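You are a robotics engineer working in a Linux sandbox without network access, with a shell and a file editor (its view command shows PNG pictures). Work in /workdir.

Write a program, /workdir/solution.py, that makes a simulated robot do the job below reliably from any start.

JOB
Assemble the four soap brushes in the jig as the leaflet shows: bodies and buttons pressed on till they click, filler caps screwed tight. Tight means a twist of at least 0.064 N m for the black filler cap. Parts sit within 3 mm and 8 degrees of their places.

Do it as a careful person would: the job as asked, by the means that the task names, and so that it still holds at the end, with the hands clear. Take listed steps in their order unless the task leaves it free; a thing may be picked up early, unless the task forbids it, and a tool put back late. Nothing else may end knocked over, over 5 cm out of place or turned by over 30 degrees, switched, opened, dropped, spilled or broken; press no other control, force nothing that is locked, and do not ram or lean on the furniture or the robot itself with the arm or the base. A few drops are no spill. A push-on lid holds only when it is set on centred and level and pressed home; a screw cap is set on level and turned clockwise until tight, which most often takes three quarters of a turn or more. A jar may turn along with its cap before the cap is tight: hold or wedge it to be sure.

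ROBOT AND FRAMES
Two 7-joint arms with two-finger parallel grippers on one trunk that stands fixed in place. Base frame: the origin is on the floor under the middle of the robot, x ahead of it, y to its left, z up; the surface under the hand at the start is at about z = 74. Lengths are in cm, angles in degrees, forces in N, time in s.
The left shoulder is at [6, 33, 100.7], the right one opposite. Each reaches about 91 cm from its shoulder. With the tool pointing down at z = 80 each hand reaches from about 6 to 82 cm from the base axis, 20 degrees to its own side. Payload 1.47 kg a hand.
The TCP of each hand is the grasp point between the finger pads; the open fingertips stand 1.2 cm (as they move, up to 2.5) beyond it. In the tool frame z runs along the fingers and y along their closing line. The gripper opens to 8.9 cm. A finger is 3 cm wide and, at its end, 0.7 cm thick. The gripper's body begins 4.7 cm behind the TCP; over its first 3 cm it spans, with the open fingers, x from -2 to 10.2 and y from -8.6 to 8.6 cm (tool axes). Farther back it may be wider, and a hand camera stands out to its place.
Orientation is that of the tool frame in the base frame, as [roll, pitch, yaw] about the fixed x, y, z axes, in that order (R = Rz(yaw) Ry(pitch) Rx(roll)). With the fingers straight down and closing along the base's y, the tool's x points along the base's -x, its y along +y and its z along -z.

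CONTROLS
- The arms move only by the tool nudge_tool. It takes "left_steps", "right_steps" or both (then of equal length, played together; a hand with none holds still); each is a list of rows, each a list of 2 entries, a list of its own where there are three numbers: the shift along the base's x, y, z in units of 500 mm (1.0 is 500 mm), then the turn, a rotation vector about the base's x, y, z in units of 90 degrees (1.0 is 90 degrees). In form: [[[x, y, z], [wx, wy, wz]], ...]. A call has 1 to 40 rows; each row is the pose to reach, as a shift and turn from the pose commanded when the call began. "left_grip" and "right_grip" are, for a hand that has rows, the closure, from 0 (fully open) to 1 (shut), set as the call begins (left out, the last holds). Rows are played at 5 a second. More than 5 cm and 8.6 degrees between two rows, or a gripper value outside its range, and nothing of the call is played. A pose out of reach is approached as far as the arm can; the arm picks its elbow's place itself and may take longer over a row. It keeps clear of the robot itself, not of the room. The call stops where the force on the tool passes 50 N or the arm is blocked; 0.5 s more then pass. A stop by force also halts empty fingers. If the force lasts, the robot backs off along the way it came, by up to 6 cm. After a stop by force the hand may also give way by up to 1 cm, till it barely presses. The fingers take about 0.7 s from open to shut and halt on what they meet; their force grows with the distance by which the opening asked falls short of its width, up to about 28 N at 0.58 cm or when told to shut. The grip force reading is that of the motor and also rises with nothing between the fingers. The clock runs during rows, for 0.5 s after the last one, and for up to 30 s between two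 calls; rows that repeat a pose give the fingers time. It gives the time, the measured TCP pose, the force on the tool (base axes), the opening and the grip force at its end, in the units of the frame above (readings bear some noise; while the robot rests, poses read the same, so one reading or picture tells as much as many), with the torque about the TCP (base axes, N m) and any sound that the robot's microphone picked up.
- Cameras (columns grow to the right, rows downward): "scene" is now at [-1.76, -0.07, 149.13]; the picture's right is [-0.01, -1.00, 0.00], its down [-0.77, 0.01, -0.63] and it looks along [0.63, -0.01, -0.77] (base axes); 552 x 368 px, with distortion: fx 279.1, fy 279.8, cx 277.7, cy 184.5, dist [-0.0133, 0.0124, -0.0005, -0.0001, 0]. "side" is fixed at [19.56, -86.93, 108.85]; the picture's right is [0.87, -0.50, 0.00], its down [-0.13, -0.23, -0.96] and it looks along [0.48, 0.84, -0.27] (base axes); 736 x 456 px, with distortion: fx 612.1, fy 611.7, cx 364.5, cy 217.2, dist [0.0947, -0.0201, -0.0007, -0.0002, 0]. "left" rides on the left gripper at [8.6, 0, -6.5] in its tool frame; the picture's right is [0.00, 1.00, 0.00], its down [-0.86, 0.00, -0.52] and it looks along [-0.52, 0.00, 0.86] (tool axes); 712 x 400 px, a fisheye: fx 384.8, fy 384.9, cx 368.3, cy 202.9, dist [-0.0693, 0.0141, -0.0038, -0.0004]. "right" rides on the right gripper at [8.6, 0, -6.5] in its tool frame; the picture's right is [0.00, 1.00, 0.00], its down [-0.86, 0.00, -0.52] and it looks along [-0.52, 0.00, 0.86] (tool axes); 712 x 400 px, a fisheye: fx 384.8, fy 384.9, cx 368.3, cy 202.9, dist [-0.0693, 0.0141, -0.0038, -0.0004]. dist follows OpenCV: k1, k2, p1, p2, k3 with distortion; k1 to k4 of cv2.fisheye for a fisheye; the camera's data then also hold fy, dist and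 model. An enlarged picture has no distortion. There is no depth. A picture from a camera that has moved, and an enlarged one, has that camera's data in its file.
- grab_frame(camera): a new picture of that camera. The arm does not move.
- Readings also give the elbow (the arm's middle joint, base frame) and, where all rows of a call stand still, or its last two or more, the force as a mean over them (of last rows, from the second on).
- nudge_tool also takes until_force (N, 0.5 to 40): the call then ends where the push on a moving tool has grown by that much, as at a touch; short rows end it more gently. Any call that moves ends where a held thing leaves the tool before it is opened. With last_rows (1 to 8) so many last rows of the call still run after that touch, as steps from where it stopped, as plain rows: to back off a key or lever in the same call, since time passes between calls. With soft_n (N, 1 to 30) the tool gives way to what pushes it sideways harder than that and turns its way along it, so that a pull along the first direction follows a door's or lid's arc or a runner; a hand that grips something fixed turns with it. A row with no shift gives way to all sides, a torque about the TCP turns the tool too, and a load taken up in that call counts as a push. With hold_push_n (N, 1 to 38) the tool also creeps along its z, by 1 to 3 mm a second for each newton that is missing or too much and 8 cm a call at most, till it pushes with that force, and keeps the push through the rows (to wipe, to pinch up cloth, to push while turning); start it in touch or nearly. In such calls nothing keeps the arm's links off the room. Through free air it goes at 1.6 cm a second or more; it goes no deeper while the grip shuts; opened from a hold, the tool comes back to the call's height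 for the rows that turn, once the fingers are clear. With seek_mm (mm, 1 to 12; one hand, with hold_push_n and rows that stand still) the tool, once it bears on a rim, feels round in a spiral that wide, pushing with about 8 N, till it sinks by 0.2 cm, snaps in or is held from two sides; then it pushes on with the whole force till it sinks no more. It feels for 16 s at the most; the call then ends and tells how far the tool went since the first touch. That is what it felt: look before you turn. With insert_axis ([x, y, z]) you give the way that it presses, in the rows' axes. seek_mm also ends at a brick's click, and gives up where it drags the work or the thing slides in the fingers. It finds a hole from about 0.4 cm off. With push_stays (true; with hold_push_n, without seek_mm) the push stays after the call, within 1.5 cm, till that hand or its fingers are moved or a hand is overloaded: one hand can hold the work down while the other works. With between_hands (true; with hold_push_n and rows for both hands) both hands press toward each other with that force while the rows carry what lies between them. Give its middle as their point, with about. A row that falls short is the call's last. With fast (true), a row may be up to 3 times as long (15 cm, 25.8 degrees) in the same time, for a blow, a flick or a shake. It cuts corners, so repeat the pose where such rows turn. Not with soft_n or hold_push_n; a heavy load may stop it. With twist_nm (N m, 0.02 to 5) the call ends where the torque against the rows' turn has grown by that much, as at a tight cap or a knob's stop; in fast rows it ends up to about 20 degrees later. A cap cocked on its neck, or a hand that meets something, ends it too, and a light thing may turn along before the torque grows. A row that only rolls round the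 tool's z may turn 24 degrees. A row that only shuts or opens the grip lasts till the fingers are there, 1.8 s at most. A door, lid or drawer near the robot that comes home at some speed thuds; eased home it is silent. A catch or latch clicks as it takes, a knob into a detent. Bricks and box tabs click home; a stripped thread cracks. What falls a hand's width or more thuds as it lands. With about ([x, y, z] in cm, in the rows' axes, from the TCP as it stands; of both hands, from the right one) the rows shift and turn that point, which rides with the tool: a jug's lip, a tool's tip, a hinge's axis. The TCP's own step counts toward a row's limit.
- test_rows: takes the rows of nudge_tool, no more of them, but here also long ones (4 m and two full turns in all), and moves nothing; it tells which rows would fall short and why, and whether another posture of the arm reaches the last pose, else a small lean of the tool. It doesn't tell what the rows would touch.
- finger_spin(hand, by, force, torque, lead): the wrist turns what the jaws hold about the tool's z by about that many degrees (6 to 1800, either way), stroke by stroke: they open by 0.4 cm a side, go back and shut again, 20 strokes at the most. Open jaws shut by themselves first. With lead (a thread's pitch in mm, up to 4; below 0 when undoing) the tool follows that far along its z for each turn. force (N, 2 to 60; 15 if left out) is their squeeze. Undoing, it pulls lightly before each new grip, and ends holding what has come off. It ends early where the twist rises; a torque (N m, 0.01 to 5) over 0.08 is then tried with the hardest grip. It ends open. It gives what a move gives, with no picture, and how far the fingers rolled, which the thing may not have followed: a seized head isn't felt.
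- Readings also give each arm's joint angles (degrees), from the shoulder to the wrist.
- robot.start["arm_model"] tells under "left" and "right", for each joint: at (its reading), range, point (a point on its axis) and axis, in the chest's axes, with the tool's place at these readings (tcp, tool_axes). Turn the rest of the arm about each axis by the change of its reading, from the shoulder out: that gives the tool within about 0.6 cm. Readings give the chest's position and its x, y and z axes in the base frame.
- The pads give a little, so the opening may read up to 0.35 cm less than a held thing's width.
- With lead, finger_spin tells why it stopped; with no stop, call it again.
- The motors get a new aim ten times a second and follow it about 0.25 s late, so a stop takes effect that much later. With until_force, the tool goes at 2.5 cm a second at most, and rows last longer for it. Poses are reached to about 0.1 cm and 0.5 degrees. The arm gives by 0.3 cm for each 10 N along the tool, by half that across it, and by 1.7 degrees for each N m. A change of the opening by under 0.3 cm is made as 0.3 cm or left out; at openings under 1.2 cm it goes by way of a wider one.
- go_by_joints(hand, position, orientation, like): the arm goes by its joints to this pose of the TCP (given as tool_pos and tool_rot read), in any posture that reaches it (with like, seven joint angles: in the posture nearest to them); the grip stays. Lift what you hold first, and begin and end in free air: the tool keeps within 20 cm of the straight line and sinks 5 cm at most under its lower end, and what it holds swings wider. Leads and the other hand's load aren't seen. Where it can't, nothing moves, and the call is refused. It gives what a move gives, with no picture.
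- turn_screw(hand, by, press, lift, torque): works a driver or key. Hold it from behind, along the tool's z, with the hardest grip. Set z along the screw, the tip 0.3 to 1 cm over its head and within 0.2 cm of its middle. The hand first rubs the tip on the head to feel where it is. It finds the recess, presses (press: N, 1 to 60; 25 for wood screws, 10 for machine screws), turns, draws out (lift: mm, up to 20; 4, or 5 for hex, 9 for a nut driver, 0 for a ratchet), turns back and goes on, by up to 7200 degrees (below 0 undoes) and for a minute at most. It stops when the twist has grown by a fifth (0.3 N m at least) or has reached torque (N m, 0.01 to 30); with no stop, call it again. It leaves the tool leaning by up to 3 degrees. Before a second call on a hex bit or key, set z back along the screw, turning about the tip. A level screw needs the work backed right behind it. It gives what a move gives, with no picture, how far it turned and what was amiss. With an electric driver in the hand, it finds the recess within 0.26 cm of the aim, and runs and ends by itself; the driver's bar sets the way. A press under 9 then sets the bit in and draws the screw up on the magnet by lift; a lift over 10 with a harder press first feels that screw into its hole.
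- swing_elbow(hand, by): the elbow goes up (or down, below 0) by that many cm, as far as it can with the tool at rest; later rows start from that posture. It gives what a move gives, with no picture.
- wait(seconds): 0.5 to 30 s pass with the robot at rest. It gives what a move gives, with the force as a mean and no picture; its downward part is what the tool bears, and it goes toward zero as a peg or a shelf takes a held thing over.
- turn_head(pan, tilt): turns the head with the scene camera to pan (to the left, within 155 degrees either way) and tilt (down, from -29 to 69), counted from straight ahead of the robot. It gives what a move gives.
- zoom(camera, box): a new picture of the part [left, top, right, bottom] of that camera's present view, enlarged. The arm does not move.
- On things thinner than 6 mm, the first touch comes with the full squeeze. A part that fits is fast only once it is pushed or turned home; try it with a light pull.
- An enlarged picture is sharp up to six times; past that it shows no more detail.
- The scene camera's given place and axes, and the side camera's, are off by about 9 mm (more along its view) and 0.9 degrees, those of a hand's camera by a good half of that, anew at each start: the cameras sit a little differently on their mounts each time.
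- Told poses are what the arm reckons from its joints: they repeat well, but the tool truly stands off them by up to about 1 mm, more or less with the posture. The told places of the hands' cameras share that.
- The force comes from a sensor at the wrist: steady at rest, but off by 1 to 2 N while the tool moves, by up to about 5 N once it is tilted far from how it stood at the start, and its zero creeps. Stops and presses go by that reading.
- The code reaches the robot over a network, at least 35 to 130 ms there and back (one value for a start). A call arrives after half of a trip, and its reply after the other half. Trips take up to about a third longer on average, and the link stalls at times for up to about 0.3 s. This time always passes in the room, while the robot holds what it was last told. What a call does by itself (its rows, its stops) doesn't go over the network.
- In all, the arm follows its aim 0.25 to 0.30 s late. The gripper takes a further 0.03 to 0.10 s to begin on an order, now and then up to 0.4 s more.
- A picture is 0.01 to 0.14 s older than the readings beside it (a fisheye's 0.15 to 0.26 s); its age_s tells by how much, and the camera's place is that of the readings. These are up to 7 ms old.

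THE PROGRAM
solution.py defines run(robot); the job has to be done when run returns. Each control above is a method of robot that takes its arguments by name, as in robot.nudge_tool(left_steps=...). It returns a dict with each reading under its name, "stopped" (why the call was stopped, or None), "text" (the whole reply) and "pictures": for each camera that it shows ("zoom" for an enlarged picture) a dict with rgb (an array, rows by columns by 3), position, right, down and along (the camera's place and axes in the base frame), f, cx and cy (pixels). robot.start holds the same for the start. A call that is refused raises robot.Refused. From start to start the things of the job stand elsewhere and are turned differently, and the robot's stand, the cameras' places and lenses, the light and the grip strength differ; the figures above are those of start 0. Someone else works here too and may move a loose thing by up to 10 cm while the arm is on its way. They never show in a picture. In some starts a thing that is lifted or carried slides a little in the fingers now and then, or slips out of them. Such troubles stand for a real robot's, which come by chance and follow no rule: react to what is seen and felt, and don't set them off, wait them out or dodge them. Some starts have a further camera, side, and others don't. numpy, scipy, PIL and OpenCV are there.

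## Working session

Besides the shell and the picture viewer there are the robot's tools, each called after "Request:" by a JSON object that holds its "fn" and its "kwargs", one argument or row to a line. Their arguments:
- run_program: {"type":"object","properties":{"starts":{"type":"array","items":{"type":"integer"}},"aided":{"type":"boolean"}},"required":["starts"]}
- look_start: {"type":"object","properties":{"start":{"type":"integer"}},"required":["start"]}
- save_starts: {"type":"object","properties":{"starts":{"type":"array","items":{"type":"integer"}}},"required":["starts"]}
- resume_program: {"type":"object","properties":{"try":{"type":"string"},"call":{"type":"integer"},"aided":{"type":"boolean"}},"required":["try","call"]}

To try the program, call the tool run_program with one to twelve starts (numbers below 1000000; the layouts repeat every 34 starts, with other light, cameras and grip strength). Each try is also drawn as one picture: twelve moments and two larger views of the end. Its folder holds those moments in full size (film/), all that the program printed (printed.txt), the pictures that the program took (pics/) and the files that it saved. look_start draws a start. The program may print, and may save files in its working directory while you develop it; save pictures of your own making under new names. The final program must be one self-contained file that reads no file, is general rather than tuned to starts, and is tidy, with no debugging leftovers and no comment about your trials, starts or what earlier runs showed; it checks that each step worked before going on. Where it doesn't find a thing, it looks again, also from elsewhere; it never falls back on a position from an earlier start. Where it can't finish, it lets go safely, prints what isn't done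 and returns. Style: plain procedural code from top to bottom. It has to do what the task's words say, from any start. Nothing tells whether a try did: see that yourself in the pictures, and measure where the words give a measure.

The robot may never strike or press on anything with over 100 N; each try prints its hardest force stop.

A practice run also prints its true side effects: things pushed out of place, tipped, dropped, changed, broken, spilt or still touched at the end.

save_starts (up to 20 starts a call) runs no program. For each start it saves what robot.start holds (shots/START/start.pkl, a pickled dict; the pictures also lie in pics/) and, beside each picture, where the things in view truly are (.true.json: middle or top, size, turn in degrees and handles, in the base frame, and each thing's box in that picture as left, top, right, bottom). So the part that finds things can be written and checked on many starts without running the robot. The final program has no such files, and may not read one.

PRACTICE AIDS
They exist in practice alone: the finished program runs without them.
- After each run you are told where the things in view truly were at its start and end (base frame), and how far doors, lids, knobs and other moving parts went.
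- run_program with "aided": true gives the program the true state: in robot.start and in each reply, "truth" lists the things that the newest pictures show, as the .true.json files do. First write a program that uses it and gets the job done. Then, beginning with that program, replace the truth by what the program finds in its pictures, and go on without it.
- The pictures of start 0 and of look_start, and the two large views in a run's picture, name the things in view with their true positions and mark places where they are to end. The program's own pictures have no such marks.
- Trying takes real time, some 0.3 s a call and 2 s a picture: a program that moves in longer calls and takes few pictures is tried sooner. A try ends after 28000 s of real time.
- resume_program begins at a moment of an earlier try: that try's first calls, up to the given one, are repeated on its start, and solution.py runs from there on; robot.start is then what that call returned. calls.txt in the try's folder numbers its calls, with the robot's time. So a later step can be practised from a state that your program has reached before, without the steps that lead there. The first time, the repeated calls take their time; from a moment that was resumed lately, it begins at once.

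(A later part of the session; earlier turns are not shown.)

```bash
cd /workdir; cat src/20_camera.py src/30_space.py
```

```text
# ---------------------------------------------------------------- cameras

def view_of(camera, picture):
    """A picture with its camera's corrected pose and with its colour cast taken out."""
    axes = np.array([picture["right"], picture["down"], picture["along"]], float).T
    told = pose_of(picture["position"], Rotation.from_matrix(axes).as_matrix())
    return {"camera": camera, "told": told, "pose": told @ state["mount_error"][camera],
            "image": picture["rgb"].astype(np.float32) * state["white"][camera],
            "focal": np.array([picture["f"], picture.get("fy", picture["f"])]),
            "middle": np.array([picture["cx"], picture["cy"]]),
            "model": picture.get("model"), "dist": picture.get("dist")}


def project(view, points):
    local = (np.asarray(points, float) - view["pose"][:3, 3]) @ view["pose"][:3, :3]
    flat = local[..., :2] / np.maximum(local[..., 2:], 1e-3)
    radius = np.maximum(np.linalg.norm(flat, axis=-1, keepdims=True), 1e-9)
    if view["model"] == "fisheye":
        angle = np.arctan(radius)
        flat = flat * angle / radius * np.polyval([*view["dist"][::-1], 1.0], angle ** 2)
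    elif view["model"]:
        flat = flat * np.polyval([view["dist"][1], view["dist"][0], 1.0], radius ** 2)
    return flat * view["focal"] + view["middle"]


def in_picture(view, pixels, margin=2):
    size = np.array(view["image"].shape[1::-1])
    return np.all((pixels > margin) & (pixels < size - 1 - margin), axis=-1)


def sample(image, pixels, border=cv2.BORDER_REPLICATE):
    """Reads an image at a two-dimensional array of pixels."""
    pixels = np.clip(pixels, -5000, 5000).astype(np.float32)
    return cv2.remap(image, pixels[..., 0], pixels[..., 1], cv2.INTER_LINEAR, borderMode=border)


def take(camera, points=None):
    """A new picture; with points, enlarged on them. A hand's picture is placed by its tool's readings."""
    robot, lens = state["robot"], state["lens"][camera]
    told = tool_pose(camera) @ CAMERA_MOUNT if camera in HANDS else lens["told"]
    if points is None:
        picture = robot.grab_frame(camera=camera)["pictures"][camera]
    else:
        pixels = project(dict(lens, pose=told @ state["mount_error"][camera]), points)
        size = np.array(lens["image"].shape[1::-1])
        low = np.clip(pixels.min(0), 0, size - 40)
        high = np.clip(pixels.max(0), low + 40, size)
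        picture = robot.zoom(camera=camera, box=[int(value) for value in (*low, *high)])["pictures"]["zoom"]
    if camera in HANDS:
        state["offsets"][camera].append(told[:3, 3] - picture["position"])
        picture = dict(picture, position=picture["position"] + np.median(state["offsets"][camera][-7:], axis=0))
        log("      mount", camera, state["offsets"][camera][-1], told[:3, 3])
    view = view_of(camera, picture)
    if points is None:
        state["lens"][camera] = view
    return view


def around(point, radius):
    return point + radius * np.vstack([np.eye(3), -np.eye(3)])


def floor_grid(frame, xs, ys, height, cell):
    """A level grid of points in a frame; rows run along its x, columns along its y."""
    x, y = np.meshgrid(np.arange(*xs, cell), np.arange(*ys, cell), indexing="ij")
    return carried(frame, np.stack([x, y, np.full(x.shape, height)], -1).reshape(-1, 3)).reshape(*x.shape, 3)


def from_above(view, grid):
    return sample(view["image"], project(view, grid), cv2.BORDER_CONSTANT)


def blur(image, sigma):
    return cv2.GaussianBlur(image.astype(np.float32), (0, 0), sigma)


def ramp(values, low, high):
    return np.clip((values - low) / (high - low), 0, 1)


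def hue_and_saturation(image):
    """Brightness beyond that of matt plastic counts as sheen and does not lessen the saturation."""
    hsv = cv2.cvtColor(np.maximum(image, 1).astype(np.float32), cv2.COLOR_RGB2HSV)
    return hsv[..., 0], hsv[..., 1] * hsv[..., 2] / (np.minimum(hsv[..., 2], 150) + 8)


def colour_mask(image, colour):
    """How much each pixel looks like the plastic of that colour, from 0 to 1."""
    hue, saturation = hue_and_saturation(image)
    if colour == "black":
        return ramp(image[..., 0], 105, 80) * ramp(image[..., 0] / (image[..., 2] + 6), 1.3, 1.1)
    if colour == "white":
        return ramp(image[..., 0], 70, 95) * ramp(saturation, 0.32, 0.22)
    spread, least = {"green": (45, 0.15), "blue": (28, 0.30), "pink": (22, 0.2),
                     "yellow": (13, 0.42), "orange": (16, 0.58)}[colour]
    return (ramp(np.abs(wrap(hue - HUES[colour])), spread + 4, spread - 4)
            * ramp(saturation, least - 0.05, least + 0.05))


# ---------------------------------------------------------------- finding the jig

def label_points(jig):
    return carried(jig, [[LABEL_X, y, 0.05] for y in STATION_Y])


def tint_of(image):
    """Colour without brightness; a colour cast only adds a constant to it."""
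    logs = np.log(image + 12)
    return logs - logs.mean(-1, keepdims=True)


def label_tints():
    """The direction in which each label's colour differs from grey, one column a colour."""
    hsv = np.float32([[[HUES[colour], 0.5, 200] for colour in BRUSH_COLOURS]])
    return unit(tint_of(cv2.cvtColor(hsv, cv2.COLOR_HSV2RGB)[0])).T


def search_jig(view):
    """Finds the row of four coloured labels. Returns how clear it is and the jig's rough pose."""
    cell, best = 0.2, (0.0, None)
    for yaw in range(-30, 31, 3):
        frame = pose_of([60, 0, TABLE_Z + PLATE_HEIGHT], turn("z", yaw))
        grid = floor_grid(frame, (-35, 35), (-50, 50), 0, cell)
        tint = tint_of(cv2.blur(from_above(view, grid), (11, 3))) @ label_tints()
        beside = [np.roll(tint, shift, (0, 1)) for shift in ((0, 16), (0, -16), (8, 0), (-8, 0))]
        label = tint - np.max(beside, axis=0)
        stations = np.array([np.roll(label, -round(y / cell), 1) for y in STATION_Y])
        row = np.minimum(stations.max(-1).min(0), stations.max(0).min(-1))
        if row.max() > best[0]:
            middle = grid[np.unravel_index(row.argmax(), row.shape)]
            best = (row.max(), pose_of(middle, frame[:3, :3]) @ pose_of([-LABEL_X, 0, 0]))
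    return best


def find_labels(view, jig, slack):
    """The pixel and the colour of each label that is wholly seen within slack of its place."""
    cell, found = 0.04, {}
    for index, y in enumerate(STATION_Y):
        eye = carried(inverse(jig), view["pose"][:3, 3])
        grid = floor_grid(jig, (LABEL_X - 1 - slack, LABEL_X + 1 + slack), (y - 3.2, y + 3.2), 0.05, cell)
        if eye[0] - LABEL_X > 0.36 * eye[2] or not in_picture(view, project(view, grid[40:-40, 30:-30])).all():
            continue
        image = blur(from_above(view, grid), 1.5)
        shade = image / np.maximum(image.mean(-1, keepdims=True), 0.6 * np.percentile(image, 75))
        shade -= shade.mean(-1, keepdims=True)
        strengths = (shade - np.median(shade, axis=(0, 1))) @ label_tints()
        for colour, strength in zip(BRUSH_COLOURS, np.moveaxis(strengths, -1, 0)):
            level = np.sort(strength, axis=None)[-int(1.2 / cell ** 2)]
            count, _, boxes, middles = cv2.connectedComponentsWithStats(np.uint8(strength > 0.55 * level))
            for box, middle in zip(boxes[1:count] * cell, middles[1:count]):
                whole = 2.5 < box[2] < 3.3 and 0.7 < box[3] < 1.6 and box[4] * cell > 0.7 * box[2] * box[3]
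                if whole and level > found.get(index, (0.1,))[0]:
                    point = sample(grid.astype(np.float32), middle[None, None])[0, 0]
                    found[index] = (level, project(view, point), colour)
    return {index: label[1:] for index, label in found.items()}


def mount_pose(error):
    return pose_of(error[:3], turn(error[3:6], 1))


def fit_mount(views, labels, jig, jig_is_known):
    """Fits a camera's mounting error, and the jig's pose unless it is known, to the labels' pixels."""
    def jig_pose(values):
        return pose_of(jig[:3, 3] + values[6:9], turn("z", values[9]) @ jig[:3, :3])

    def misfit(values):
        points, gaps = label_points(jig_pose(values)), []
        for view, found in zip(views, labels):
            pixels = project(dict(view, pose=view["told"] @ mount_pose(values)), points)
            gaps += [pixels[index] - pixel for index, (pixel, _) in found.items()]
        spread = [0.5] * 6 + ([0.001] * 4 if jig_is_known else [5, 5, 0.04, 5])
        return np.concatenate(gaps + [0.5 * values / spread])

    result = least_squares(misfit, np.zeros(10), loss="soft_l1")
    return mount_pose(result.x), jig_pose(result.x), np.median(np.abs(result.fun[:-10]))


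def balance_white(camera, views, jig):
    """Sets a camera's colour gains so that the mat beside the jig shows as a faintly blue mid grey."""
    colours = []
    for view in views:
        grid = floor_grid(jig, (-6, 16), (-41, 41), MAT_HEIGHT - PLATE_HEIGHT, 0.5)
        beside = np.abs(carried(inverse(jig), grid.reshape(-1, 3))[:, 1]) > 16
        image = from_above(view, grid).reshape(-1, 3)
        colours.append(image[beside & (image.min(-1) > 50)])
    mat = np.concatenate(colours)
    tint, level = np.median(tint_of(mat), axis=0), np.median(mat.mean(-1))
    state["white"][camera] *= np.float32([0.955, 1.01, 1.035] / np.exp(1.1 * tint) * 125 / level)


# ---------------------------------------------------------------- room to move

def box_corners(xs, ys, zs):
    return np.array([[x, y, z] for x in xs for y in ys for z in zs], float)


def disc_corners(radius, zs, x=0.0, y=0.0):
    angles = np.radians(np.arange(0, 360, 30))
    return np.array([[x + radius * np.cos(a), y + radius * np.sin(a), z] for a in angles for z in zs])


MAT_Z, FLOOR_Z = MAT_HEIGHT - PLATE_HEIGHT, -PLATE_HEIGHT
MAT = box_corners((-6.2, 17.2), (-42, 42), (FLOOR_Z, MAT_Z))
PLATE = box_corners((-4.4, 15.4), (-13.7, 13.7), (MAT_Z, 0))
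FENCES = [box_corners((-5.1, 16.1), (-5, 5), (MAT_Z, -0.3)), box_corners((0.5, 10.5), (-14.4, 14.4), (MAT_Z, -0.3))]
POCKETS = [box_corners((-2.78, 2.78), (y - 1.98, y + 1.98), (0, 1.05)) for y in STATION_Y]
CRADLES = [box_corners((10.3, 12.1), (y - 2.1, y + 2.1), (0, 3.25)) for y in STATION_Y]
HOLDERS = [disc_corners(0.95, (MAT_Z, MAT_Z + 0.45), 6.5, -19.4 - 5.8 * index) for index in range(4)]
BINS = [box_corners((20.5, 46), (26, 60), (FLOOR_Z, 8.5)), box_corners((-10, 18), (46, 66), (FLOOR_Z, 4.5))]
LEAFLET = [box_corners((25 + 0.42 * rise, 46), (-29, 27), (FLOOR_Z, FLOOR_Z + rise + 1.5))
           for rise in np.arange(0, 28, 1.5)]
BLOCKS = {
    "pad": [box_corners((-2.3, 2.3), (-1.5, 1.5), (0, 2.2)), disc_corners(0.6, (2.2, 2.6))],
    "body": [box_corners((-2.7, 3), (-1.72, 1.72), (0, 2)), box_corners((3, 13.35), (-1.5, 1.5), (0, 2)),
             disc_corners(0.7, (2, 2.8), NECK_X)],
    "plunger": [disc_corners(0.6, (0, 2.4))],
    "button": [disc_corners(1.1, (0, 1.3))],
    "cap": [disc_corners(1.1, (0, 1.4))],
}
MIDDLE = {"pad": np.array([0, 0, 1.85]), "body": np.array([5.3, 0, 1.0]), "plunger": np.array([0, 0, 1.2]),
          "button": np.array([0, 0, 0.65]), "cap": np.array([0, 0, 0.7])}
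PARKED = {hand: pose_of([34, 1.45 * SHOULDER[hand][1], 103], tool_rotation(0, 10)) for hand in HANDS}
READY = {hand: pose_of([60, 0.75 * SHOULDER[hand][1], 94], tool_rotation(0)) for hand in HANDS}
EASY_LIMITS, LOADED_LIMITS = (110, 85, 125, 165), (140, 140, 140, 168)
MAP_CELL, MAP_CORNER, MAP_SIZE = 0.1, np.array([-45.0, -75.0]), (920, 1500)


def map_cells(points):
    bench = state["bench"]
    flat = (points[..., :2] - bench[:2, 3]) @ bench[:2, :2]
    return np.clip(np.rint((flat - MAP_CORNER) / MAP_CELL), 0, np.array(MAP_SIZE) - 1).astype(np.int32)


def height_map(blocks):
    """Heights above the floor of the table with convex blocks standing on it."""
    heights = np.full(MAP_SIZE, state["bench"][2, 3] + FLOOR_Z, np.float32)
    for block in sorted(blocks, key=lambda corners: corners[:, 2].max()):
        hull = cv2.convexHull(np.ascontiguousarray(map_cells(block)[:, ::-1]))
        cv2.fillConvexPoly(heights, hull, float(block[:, 2].max()))
    return heights


def height_at(heights, points):
    cells = map_cells(points)
    return heights[cells[..., 0], cells[..., 1]]


def middle_of(part):
    return carried(part["pose"], MIDDLE[part["kind"]])


def blocks_of(part):
    return [carried(part["pose"], block) for block in BLOCKS[part["kind"]]]


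def obstacles(*ignored):
    """Height maps of all but the ignored parts, widened by a narrow, a middling and a wide margin."""
    blocks = [carried(state["bench"], block)
              for block in [MAT, PLATE] + FENCES + POCKETS + CRADLES + HOLDERS + BINS + LEAFLET]
    for part in state["parts"]:
        if not any(part is other for other in ignored):
            blocks += blocks_of(part)
    heights = height_map(blocks)
    return [cv2.dilate(heights, cv2.getStructuringElement(cv2.MORPH_ELLIPSE, (size, size))) for size in (3, 9, 17)]


def finger_points(narrow, wide):
    """The outside of both fingers as they move between two openings, in the tool's frame."""
    tip, points = fingertip(narrow), []
    for side in (-1, 1):
        for y in np.linspace(narrow / 2, wide / 2 + 0.72, 3):
            points += [[x, side * y, tip] for x in np.linspace(-1.5, 1.5, 7)]
            points += [[x, side * y, tip - back] for x in (-1.5, 1.5) for back in (0.6, 1.2, 2, 3)]
        points += [[x, side * (wide / 2 + 1.45), tip - back] for x in (-1.3, -0.45, 0.45, 1.3) for back in (0.95, 2.4)]
    return np.array(points)


def hand_points(wide):
    """The outside of the knuckles, the gripper's body, the camera and the wrist, in the tool's frame."""
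    points = [[x, y, z] for z, out in ((-1.2, 2.7), (-3, 4.2)) for x in (-1.9, 1.9)
              for y in np.linspace(-wide / 2 - out, wide / 2 + out, 7)]
    points += [[x, y, z] for z in (-4.7, -7.7) for x in (-2, 2) for y in np.linspace(-1, 1, 9) * (4.6 + wide / 2)]
    points += [[x, y, z] for z in (-4.7, -8) for x in (6, 10.2) for y in (-3, -1, 1, 3)]
    points += [[-5.9, y, z] for y in (-1.8, 1.8) for z in (-8, -12)]
    return np.vstack([points, disc_corners(3.9, (-9, -12)), disc_corners(5.5, (-15,)), disc_corners(6.5, (-20,))])


def clearance(poses, points, heights):
    """How far the lowest of the points stays above the map at each pose."""
    placed = carried(poses, points)
    return np.min(placed[..., 2] - height_at(heights, placed), axis=-1)


def stretch(hand, poses):
    """Distance from the shoulder to the wrist, which is 64.9 when the arm is straight."""
    to_shoulder = SHOULDER[hand] - carried(poses, [0, 0, -24.7])
    along = np.sum(to_shoulder * poses[..., :3, 2], axis=-1)
    return np.hypot(along, np.sqrt(np.sum(to_shoulder ** 2, axis=-1) - along ** 2) - 7.6)


def strain(hand, poses):
    """How awkward poses are for an arm; infinite where it should not go."""
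    length = stretch(hand, poses)
    outward = poses[..., :3, 3] - SHOULDER[hand]
    wind = np.abs(wrap(heading(poses[..., :3, 0] + poses[..., :3, 2] * poses[..., 2:3, 0]) - heading(outward)))
    lean = angle_between(poses[..., :3, 2], -UP)
    across = heading(outward) * (1 if hand == "right" else -1)
    cost = (3 * ramp(length, 61, 64.3) ** 2 + ramp(length, 36, 28) + (wind / 110) ** 2
            + (lean / 40) ** 2 + 2 * ramp(wind, 125, 155) + 3 * ramp(across, 40, 70))
    allowed = (length < 64.3) & (length > 26) & (wind < np.interp(lean, [25, 45], [155, 60])) & (lean < 57)
    return np.where(allowed, cost, np.inf)


def pass_over(hand, goal, width=None, load=None, settle=0):
    """Goes to a pose, over whatever lies between. The load is the part in the hand."""
    start, opening = state["aim"][hand], max(float(reading(hand, "width")), width or 0)
    points = [finger_points(0, opening), hand_points(opening)]
    if load:
        points += [carried(load["grasp"], block) for block in BLOCKS[load["kind"]]]
    way = np.array(between(hand, start, goal, step=0.7))
    way = np.array([step for pair in zip([start, *way], way) for step in between(hand, *pair, step=0.35)])
    heights = obstacles(load)[2]
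    if np.linalg.norm(goal[:2, 3] - start[:2, 3]) > 5:
        heights = np.maximum(heights, state["bench"][2, 3] + MAT_Z + 2.2)
    lack = 1.2 - clearance(way, np.vstack(points), heights)
    height = np.max(np.where(lack > 0, way[:, 2, 3] + lack, 0))
    corners = [shifted(pose, UP * (height - pose[2, 3])) for pose in (start, goal) if height > pose[2, 3] + 0.2]
    return move(hand, *corners, goal, width=width, settle=settle)


def park(load=None):
    """Takes the busy hand to its side of the table, out of the other's way and of the head's view."""
    hand, state["busy"] = state["busy"], None
    if hand:
        pass_over(hand, (PARKED if wound_up(hand, EASY_LIMITS) else READY)[hand], load=load)
        swing_to(hand, PARKED[hand])


def travel(hand, goal, width=None, load=None, settle=1):
    """Gives a hand its turn and takes it to a pose; once more from its parking place if the arm winds itself up."""
    for last in (False, True):
        if state["busy"] != hand:
            park()
            swing_to(hand, READY[hand])
            state["busy"] = hand
        stopped = pass_over(hand, goal, width, load, settle)
        if last or not wound_up(hand, LOADED_LIMITS if load else EASY_LIMITS):
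            return stopped
        log("WOUND UP", hand, bool(load), goal[:3, 3], reading(hand, "joint angles"))
        park(load)


def eye_pose(point, yaw, tilt, distance, above):
    """The tool pose that has a point so many degrees above the middle of the hand's picture."""
    rotation = tool_rotation(yaw, tilt)
    sight = rotation @ CAMERA_MOUNT[:3, :3] @ turn("x", above)[:, 2]
    return pose_of(point - sight * distance - rotation @ CAMERA_MOUNT[:3, 3], rotation)


def viewpoint(hand, point, distance, earlier=()):
    """A clear pose to look at a point from, at an angle to the earlier views."""
    bearing = heading(point - SHOULDER[hand])
    poses = np.array([eye_pose(point, bearing + yaw, tilt, distance, above) for yaw in range(-75, 76, 15)
                      for tilt in range(0, 46, 9) for above in (-8, 0, 8, 15)])
    sights = unit(carried(poses, CAMERA_MOUNT[:3, 3]) - point)
    points = np.vstack([finger_points(FULL_OPENING, FULL_OPENING), hand_points(FULL_OPENING)])
    heights = np.maximum(obstacles()[2], state["bench"][2, 3] + MAT_Z + 2)
    cost = strain(hand, poses) + ((angle_between(sights, UP) - 27) / 12) ** 2
    cost += np.where(clearance(poses, points, heights) < 1.5, np.inf, 0) + 3 * ramp(stretch(hand, poses), 60, 63)
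    lines = point + sights[:, None] * np.arange(3.0, 12.0, 0.5)[:, None]
    cost += 5 * np.any(lines[..., 2] < height_at(heights, lines), axis=1)
    for view in earlier:
        cost += 6 * ramp(angle_between(sights, unit(view["pose"][:3, 3] - point)), 36, 0)
    return poses[np.argmin(cost)] if np.isfinite(cost.min()) else None


def nearer_hand(point):
    return min(HANDS, key=lambda hand: np.linalg.norm(point - SHOULDER[hand]) - 4 * (hand == state["busy"]))


def look(hand, point, radius, distance, earlier=()):
    """An enlarged picture of a place from a new viewpoint, or None if there is no such viewpoint."""
    pose = viewpoint(hand, point, distance, earlier)
    if pose is None:
        return None
    travel(hand, pose, width=FULL_OPENING, settle=2)
    return take(hand, around(point, radius))
```

```bash
cd /workdir; cat src/35_shapes.py src/40_bench.py
```

```text
# ---------------------------------------------------------------- the parts' edges
# Edges are a table with one row for each bit of edge: its point, its direction, the normals of the
# two faces that meet there, its weight if both faces are seen, and its weight if only one is.

def circle(radius, x=0.0):
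    angles = np.radians(np.arange(0, 360, 10))
    return np.column_stack([x + radius * np.cos(angles), radius * np.sin(angles), 0 * angles])


def mirrored(half):
    """A closed outline from the corners of its half on the +y side, listed from +x to -x."""
    return np.array([[x, y, 0] for x, y in half] + [[x, -y, 0] for x, y in half[::-1]], float)


def rim(outline, inset, z, slopes, crease=1.0, silhouette=1.0):
    """A level edge round an outline. The slopes are the elevations of its faces' normals."""
    rows = []
    for start, end in zip(outline, np.roll(outline, -1, 0)):
        length, along = np.linalg.norm(end - start), unit(end - start)
        outward, count = np.cross(along, UP), int(length / 0.25) + 1
        faces = [np.cos(slope) * outward + np.sin(slope) * UP for slope in np.radians(slopes)]
        for share in (np.arange(count) + 0.5) / count:
            point = start + (end - start) * share - inset * outward + z * UP
            rows.append([*point, *along, *faces[0], *faces[1], crease * length / count, silhouette * length / count])
    return np.array(rows)


def flank(outline, low, high):
    """The upright edges at an outline's corners; they count where they are part of the silhouette."""
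    outward = np.cross(unit(np.roll(outline, -1, 0) - outline), UP)
    count = int((high - low) / 0.15) + 1
    return np.array([[*(corner + (low + (high - low) * share) * UP), *UP, *before, *after, 0, (high - low) / count]
                     for corner, before, after in zip(outline, np.roll(outward, 1, 0), outward)
                     for share in (np.arange(count) + 0.5) / count])


def drum(outline, low, high, bevels, crease):
    """An upright prism with a bevel at its lower and at its upper edge."""
    foot, top = bevels
    return np.vstack([rim(outline, foot, low, (-90, -45), crease), rim(outline, 0, low + foot, (-45, 0), 0),
                      flank(outline, low + foot, high - top),
                      rim(outline, 0, high - top, (0, 45), crease), rim(outline, top, high, (45, 90), crease)])


PAD_OUTLINE = mirrored([(2.29, 1.38), (2.17, 1.5), (-2.17, 1.5), (-2.29, 1.38)])
BODY_OUTLINE = mirrored([(13.4, 0.45), (13.1, 1.15), (12.2, 1.5), (9.0, 1.5), (6.0, 1.3), (3.6, 1.35), (1.85, 1.7),
                         (-1.7, 1.7), (-2.45, 1.2), (-2.7, 0.3)])
WINDOW_OUTLINE = mirrored([(9.25, 0.45), (8.9, 0.8), (4.85, 0.8), (4.5, 0.45)])
EDGES = {
    "pad": np.vstack([drum(PAD_OUTLINE, 1.53, 2.18, (0.1, 0.1), 0.02), rim(circle(0.43), 0, 2.6, (90, 90), 0.5)]),
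    "body": np.vstack([drum(BODY_OUTLINE, 0, 1.98, (0.1, 0.06), 0.05), rim(WINDOW_OUTLINE, 0, 2.0, (90, 90), 0.3),
                       rim(circle(0.68), 0, 2.0, (90, 90), 1.0), rim(circle(0.41, NECK_X), 0, 2.8, (90, 90), 3.0)]),
    "plunger": np.vstack([drum(circle(0.6), 0, 2.4, (0.12, 0.08), 0.4)]
                         + [rim(circle(0.6), 0, z, (0, 0), 0.3) for z in (0.6, 0.75)]),
    "button": np.vstack([drum(circle(1.1), 0, 1.28, (0.04, 0.04), 0.1), rim(circle(0.65), 0, 0, (-90, -90), 1.5)]),
    "cap": np.vstack([drum(circle(1.08), 0, 1.39, (0.02, 0.03), 0.2), rim(circle(0.71), 0, 0, (-90, -90), 1.5)]),
}


def model_of(kind, colour, xs=(-9, 99), above=-1.0):
    """What the fit needs to know of a part, or of the piece of it within xs and above a height."""
    edges = EDGES[kind]
    edges = edges[(edges[:, 0] > xs[0]) & (edges[:, 0] < xs[1]) & (edges[:, 2] > above)]
    low, high = edges[:, :3].min(0), edges[:, :3].max(0)
    return {"edges": edges, "colour": colour, "middle": (low + high) / 2, "size": np.linalg.norm(high - low)}


# ---------------------------------------------------------------- fitting edges to pictures

def magnification(view, points):
    """Pixels for each cm at the points."""
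    return view["focal"][0] / ((points - view["pose"][:3, 3]) @ view["pose"][:3, 2])


def visible_edges(view, edges, pose):
    """The points, pixels, normals in the picture and weights of the bits of edge that face a camera."""
    sight = carried(inverse(pose), view["pose"][:3, 3]) - edges[:, :3]
    facing = sum(np.sum(edges[:, start:start + 3] * sight, axis=1) > 0 for start in (6, 9))
    weights = np.choose(facing, [0, edges[:, 13], edges[:, 12]])
    edges, weights = edges[weights > 0], weights[weights > 0]
    points = carried(pose, edges[:, :3])
    pixels = project(view, points)
    along = project(view, points + 0.01 * edges[:, 3:6] @ pose[:3, :3].T) - pixels
    weights = weights * np.linalg.norm(along, axis=1) / (0.01 * magnification(view, points))
    return points, pixels, unit(along[:, ::-1] * [1, -1]), weights


def features(view, point, colour):
    """The picture as smooth channels in which a change of colour counts more than one of brightness."""
    if view.get("features for") != colour:
        logs = np.log(blur(view["image"], max(0.012 * magnification(view, point), 0.8)) + 20)
        level, weight = logs.mean(-1, keepdims=True), 0.45 if colour in HUES else 0.85
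        view.update({"features for": colour, "features": 2.9 * (logs - level) + weight * level})
    return view["features"]


def edge_field(view, point, colour, cell):
    """A small picture of how clearly edges run at each angle, and its scale."""
    scale = 1 / (cell * magnification(view, point))
    fine = cv2.resize(features(view, point, colour), None, fx=2 * scale, fy=2 * scale, interpolation=cv2.INTER_AREA)
    down, right = np.gradient(fine, axis=(0, 1))
    double = np.stack([np.sum(right ** 2 - down ** 2, -1), np.sum(2 * right * down, -1)], -1)
    field = double / (np.linalg.norm(double, axis=-1, keepdims=True) + 0.045 ** 2)
    mask = colour_mask(cv2.resize(view["image"], field.shape[1::-1], interpolation=cv2.INTER_AREA), colour)
    field *= cv2.dilate(np.float32(mask), np.ones((7, 7)))[..., None]
    return cv2.resize(blur(field, 1.6), None, fx=0.5, fy=0.5, interpolation=cv2.INTER_AREA), scale


def search_poses(views, model, rotations, middles, count, handicap=0.0):
    """The few poses, among these rotations and places of the model's middle, that best explain the pictures."""
    centre, cell = middles.mean((0, 1)), np.interp(model["size"], [4, 16], [0.07, 0.13])
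    fields = [edge_field(view, centre, model["colour"], cell) for view in views]
    places = [(project(view, middles) + 0.5) * scale - 0.5 for view, (_, scale) in zip(views, fields)]
    found = []
    for rotation in rotations:
        score, pose = -handicap, pose_of(centre - rotation @ model["middle"], rotation)
        for view, (field, scale), place in zip(views, fields, places):
            _, pixels, normals, weights = visible_edges(view, model["edges"], pose)
            offsets = np.int32(np.rint((pixels - project(view, centre)) * scale)).clip(-150, 150)
            reach = int(np.abs(offsets).max(initial=1))
            template = np.zeros((2 * reach + 1, 2 * reach + 1, 2), np.float32)
            double = np.column_stack([normals[:, 0] ** 2 - normals[:, 1] ** 2, 2 * normals[:, 0] * normals[:, 1]])
            np.add.at(template, (offsets[:, 1] + reach, offsets[:, 0] + reach), double * weights[:, None])
            padded = cv2.copyMakeBorder(field, reach, reach, reach, reach, cv2.BORDER_CONSTANT)
            match = cv2.matchTemplate(padded, template, cv2.TM_CCORR)
            score = score + sample(match, place, cv2.BORDER_CONSTANT) - 0.15 * weights.sum()
        found.append((score.max(), shifted(pose, middles.reshape(-1, 3)[score.argmax()] - centre)))
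    return [pose for _, pose in sorted(found, key=lambda entry: -entry[0])[:count]]


def edge_gaps(view, model, pose, reach):
    """For each visible bit of edge: how far off the nearest clear edge in the picture is, and how clear."""
    channels = features(view, carried(pose, model["middle"]), model["colour"])
    points, pixels, normals, weights = visible_edges(view, model["edges"], pose)
    offsets, zoom = np.linspace(-reach, reach, 41), magnification(view, points)[:, None, None]
    line = pixels[:, None] + normals[:, None] * offsets[:, None] * zoom
    steps = [0.02 * zoom * direction[:, None] for direction in (normals, normals[:, ::-1] * [1, -1])]
    across, along = (np.linalg.norm(sample(channels, line + step) - sample(channels, line - step), axis=-1)
                     for step in steps)
    summit = (across >= np.roll(across, 1, 1)) & (across >= np.roll(across, -1, 1)) & (np.abs(offsets) < reach)
    clear = np.maximum(across - along, 0) * summit * in_picture(view, pixels)[:, None]
    nearest = np.argmax(np.sqrt(clear) * np.exp(-(offsets / reach) ** 2), axis=1)
    clear = clear[np.arange(len(points)), nearest]
    return points, normals / zoom[:, 0], weights, offsets[nearest], clear ** 2 / (clear ** 2 + 0.06 ** 2)


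def refine_pose(views, model, pose, expected=None, spread=(3, 3, 3, 60, 60, 60), axes=np.eye(3)):
    """Moves a pose onto the edges in the pictures. Returns it with the matched and the whole length of edge.

    The spread tells by how much, along and about the axes, it is likely to differ from the expected pose.
    """
    expected, middle = pose if expected is None else expected, model["middle"]
    stiffness = 0.03 / np.array(spread)[:, None] * np.kron(np.eye(2), axes.T)
    for reach in (0.25, 0.25, 0.18, 0.18, 0.12, 0.12, 0.08, 0.06, 0.06, 0.06):
        centre, rows, gaps, trust, whole = carried(pose, middle), [], [], [], 0.0
        for view in views:
            points, normals, weights, offsets, clear = edge_gaps(view, model, pose, reach)
            slopes = np.column_stack([np.sum((project(view, points + 0.01 * axis) - project(view, points)) * normals, 1)
                                      for axis in np.eye(3)]) / 0.01
            rows.append(np.hstack([slopes, np.radians(np.cross(points - centre, slopes))]))
            gaps.append(offsets)
            trust.append(weights * clear)
            whole += weights.sum()
        rows, gaps, trust = np.vstack(rows), np.concatenate(gaps), np.concatenate(trust)
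        back = np.concatenate([carried(expected, middle) - centre, rotation_vector(expected[:3, :3] @ pose[:3, :3].T)])
        change = np.zeros(6)
        for _ in range(4):
            root = np.sqrt(trust / (1 + ((gaps - rows @ change) / (0.3 * reach)) ** 2))
            change = np.linalg.lstsq(np.vstack([rows * root[:, None], stiffness]),
                                     np.concatenate([gaps * root, stiffness @ back]), rcond=None)[0]
        rotation = turn(change[3:], 1) @ pose[:3, :3]
        pose = pose_of(centre + change[:3] - rotation @ middle, rotation)
    return pose, np.sum(trust * np.exp(-(gaps / 0.05) ** 2)), whole


def lattice(centre, spans, step, axes=np.eye(3)):
    """Points round a centre, as an array with one row for each column of them."""
    ticks = [np.arange(-round(span / step), round(span / step) + 1) * step for span in spans]
    return centre + np.stack(np.meshgrid(*ticks), -1).reshape(-1, len(ticks[2]), 3) @ axes.T


def fit_near(view, model, expected, spans, spread, axes=np.eye(3), pitches=(0,)):
    """The pose near an expected one that a picture shows, and the share of the edges that match."""
    seen = in_picture(view, project(view, carried(expected, model["edges"][:, :3])))
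    model = dict(model, edges=model["edges"][seen | ~seen.any()])
    rotations = [turn(axes[:, 1], pitch) @ expected[:3, :3] for pitch in pitches]
    middles = lattice(carried(expected, model["middle"]), spans, 0.07, axes)
    starts = [expected] + search_poses([view], model, rotations, middles, 2)
    pose, matched, whole = max((refine_pose([view], model, start, expected, spread, axes) for start in starts),
                               key=lambda fit: fit[1])
    return pose, matched / whole


def leanings(tilts, step):
    """Rotations that lean the z axis by these angles, in directions about a step apart."""
    return [turn("z", yaw) @ turn("y", tilt) @ turn("z", -yaw) for tilt in tilts
            for yaw in np.linspace(0, 360, max(1, round(360 * np.sin(np.radians(tilt)) / step)), endpoint=False)]


def likely_rotations(kind, toppled):
    """The ways in which a part may stand; for pads and bodies either the upright or the toppled ways."""
    if kind == "body":
        leans = [turn("x", roll) for roll in (30, -30, 90, -90, 180)] if toppled else leanings([0], 1) + [
            turn("y", pitch) for pitch in (-9, 9)]
        return [turn("z", yaw) @ lean for yaw in range(0, 360, 3) for lean in leans]
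    if kind == "pad":
        leans = leanings((55, 90, 165) if toppled else (0, 17, 34), 22)
        return [lean @ turn("z", spin) for lean in leans for spin in range(0, 180, 15 if toppled else 9)]
    return leanings(range(0, 181, 15), 15)


def likeness(views, model, pose):
    """How much the inside of a part's outline shows the part's colour."""
    inside = carried(pose, (model["edges"][::7, :3] + model["middle"]) / 2)
    return np.mean([colour_mask(sample(view["image"], project(view, inside)[None]), model["colour"]) for view in views])


def taken(part, middles):
    """Whether other parts of the same colour are known to be at these places."""
    others = [middle_of(other) for other in state["parts"]
              if other["measured"] and other["colour"] == part["colour"] and other is not part]
    return np.any(np.linalg.norm(middles[..., None, :] - np.reshape(others, (-1, 3)), axis=-1) < 0.9, axis=-1)


def judge_fit(views, part, model, pose):
    """The merit of a pose and the share of its edges that match. Each view may be a little off.

    The ends of a lying part are hard to tell apart, so it counts which way it was known to point.
    """
    fits = [refine_pose([view], model, pose, spread=(0.05, 0.05, 0.05, 0.3, 0.3, 0.3)) for view in views]
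    matched, whole = sum(fit[1] for fit in fits), sum(fit[2] for fit in fits)
    sunk = ramp(-clearance(pose, np.vstack(BLOCKS[part["kind"]]), state["lowest ground"]), 0.35, 1.0)
    unlike = ramp(likeness(views, model, pose), 0.5, 0.2) if part["kind"] in ROUND else 0.0
    share = matched / whole - 0.4 * (sunk + unlike) - taken(part, carried(pose, MIDDLE[part["kind"]]))
    return (share - 0.45 + 0.05 * pose[:2, 2] @ part["pose"][:2, 2]) * whole, share


def fit_loose(views, part, slack):
    """The pose of a loose part within slack of its rough place, and the share of the edges that match."""
    kind, model, fits = part["kind"], model_of(part["kind"], part["colour"]), []
    middles = lattice(middle_of(part) + 0.4 * UP, (slack, slack, 1.0 + slack / 4), 0.08 + slack / 70)
    flip = pose_of(model["middle"], turn("x", 180)) @ pose_of(-model["middle"])
    for toppled in (False,) if kind in ROUND else (False, True):
        for start in search_poses(views, model, likely_rotations(kind, toppled), middles, 5, 9.0 * taken(part, middles)):
            for pose in (start, start @ flip) if kind in ROUND else (start,):
                pose = refine_pose(views, model, pose)[0]
                fits.append((*judge_fit(views, part, model, pose), pose))
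        _, share, pose = max(fits, key=lambda fit: fit[0])
        if share > 0.6:
            break
    return pose, share


# ---------------------------------------------------------------- getting to know the bench

def find_jig():
    """The jig's rough pose as the head sees it. The head turns if the labels are not in view."""
    for pan, tilt in ((None, None), (0, 48), (25, 48), (-25, 48)):
        if pan is not None:
            command("turn_head", pan=pan, tilt=tilt)
        take("scene")
        view = take("scene", box_corners((40, 85), (-30, 40), (TABLE_Z,)))
        clearness, jig = search_jig(view)
        if clearness > 0.07:
            balance_white("scene", [view], jig)
            return jig
    return None


def calibrate_hand(hand, jig):
    """Looks at the labels from several sides to learn how the hand's camera sits and where the jig is."""
    side = 1 if hand == "right" else -1
    target = carried(jig, [LABEL_X, -3 * side, 0])
    views, labels = [], []
    for yaw, tilt, distance, above in ((0, 35, 27, 15), (-40, 22, 22, 5), (0, 38, 19, -8),
                                       (0, 0, 17, 20), (55, 5, 20, 18), (95, 0, 25, 6)):
        pose = eye_pose(target, heading(jig[:3, 0]) + side * yaw, tilt, distance, above)
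        pose = shifted(pose, unit(SHOULDER[hand] - pose[:3, 3]) * max(0, stretch(hand, pose) - 62))
        travel(hand, pose, settle=3)
        views.append(take(hand))
        if len(views) == 1:
            jig = settle_jig(views[0], jig)
            target = carried(jig, [LABEL_X, -3 * side, 0])
        labels.append(find_labels(views[-1], jig, 1.2))
    if sum(len(found) >= 2 for found in labels) < 4:
        return False
    balance_white(hand, views, jig)
    state["mount_error"][hand], state["jig"][hand], misfit = fit_mount(views, labels, jig, False)
    state["labels"] += labels
    log("cal", hand, misfit, [len(found) for found in labels], state["jig"][hand][:3, 3], heading(state["jig"][hand][:3, 0]))
    return misfit < 1.0


def settle_jig(view, jig):
    """The jig's pose as a nearer picture has it, if that shows the labels clearly."""
    clearness, nearer = search_jig(view)
    return nearer if clearness > 0.07 else jig


def calibrate_head(rough):
    """Makes the head's camera agree with the hands about where the labels are."""
    view = take("scene", carried(rough, box_corners((-10, 10), (-16, 16), (0,))))
    labels = find_labels(view, rough, 1.5)
    state["mount_error"]["scene"] = fit_mount([view], [labels], state["bench"], True)[0]
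    return len(labels) >= 2


def read_labels():
    """The colour of each station's label, or None unless there is one of each colour."""
    votes = np.array([[sum(found.get(station, (None, None))[1] == colour for found in state["labels"])
                       for colour in BRUSH_COLOURS] for station in range(4)])
    colours = [BRUSH_COLOURS[index] for index in votes.argmax(1)]
    return colours if len(set(colours)) == 4 else None


def prepare(robot):
    """Parks the hands, finds the jig and calibrates the cameras. Returns whether all that worked."""
    cameras = HANDS + ("scene",)
    state.clear()
    state.update(robot=robot, reply=robot.start, clicked=False, busy=None, parts=[], lost=[], labels=[], jig={},
                 turned=[0.0] * len(STATION_Y), mount_error={camera: np.eye(4) for camera in cameras},
                 white={camera: np.ones(3, np.float32) for camera in cameras})
    state["aim"] = {hand: tool_pose(hand) for hand in HANDS}
    state["trust"] = {hand: 2 for hand in HANDS}
    state["offsets"] = {hand: [] for hand in HANDS}
    state["lens"] = {camera: view_of(camera, robot.start["pictures"][camera]) for camera in cameras}
    for hand in HANDS:
        move(hand, PARKED[hand])
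        swing_to(hand, PARKED[hand])
    rough = find_jig()
    if rough is None:
        return False
    state["bench"] = rough
    for hand in HANDS:
        if not any(calibrate_hand(hand, state["bench"]) for _ in range(2)):
            return False
        state["bench"] = state["jig"][hand]
    park()
    state["ground"] = height_map([carried(state["bench"], block) for block in (MAT, PLATE)])
    state["lowest ground"] = cv2.erode(state["ground"], np.ones((9, 9)))
    state["colours"] = read_labels()
    return calibrate_head(rough) and state["colours"] is not None
```

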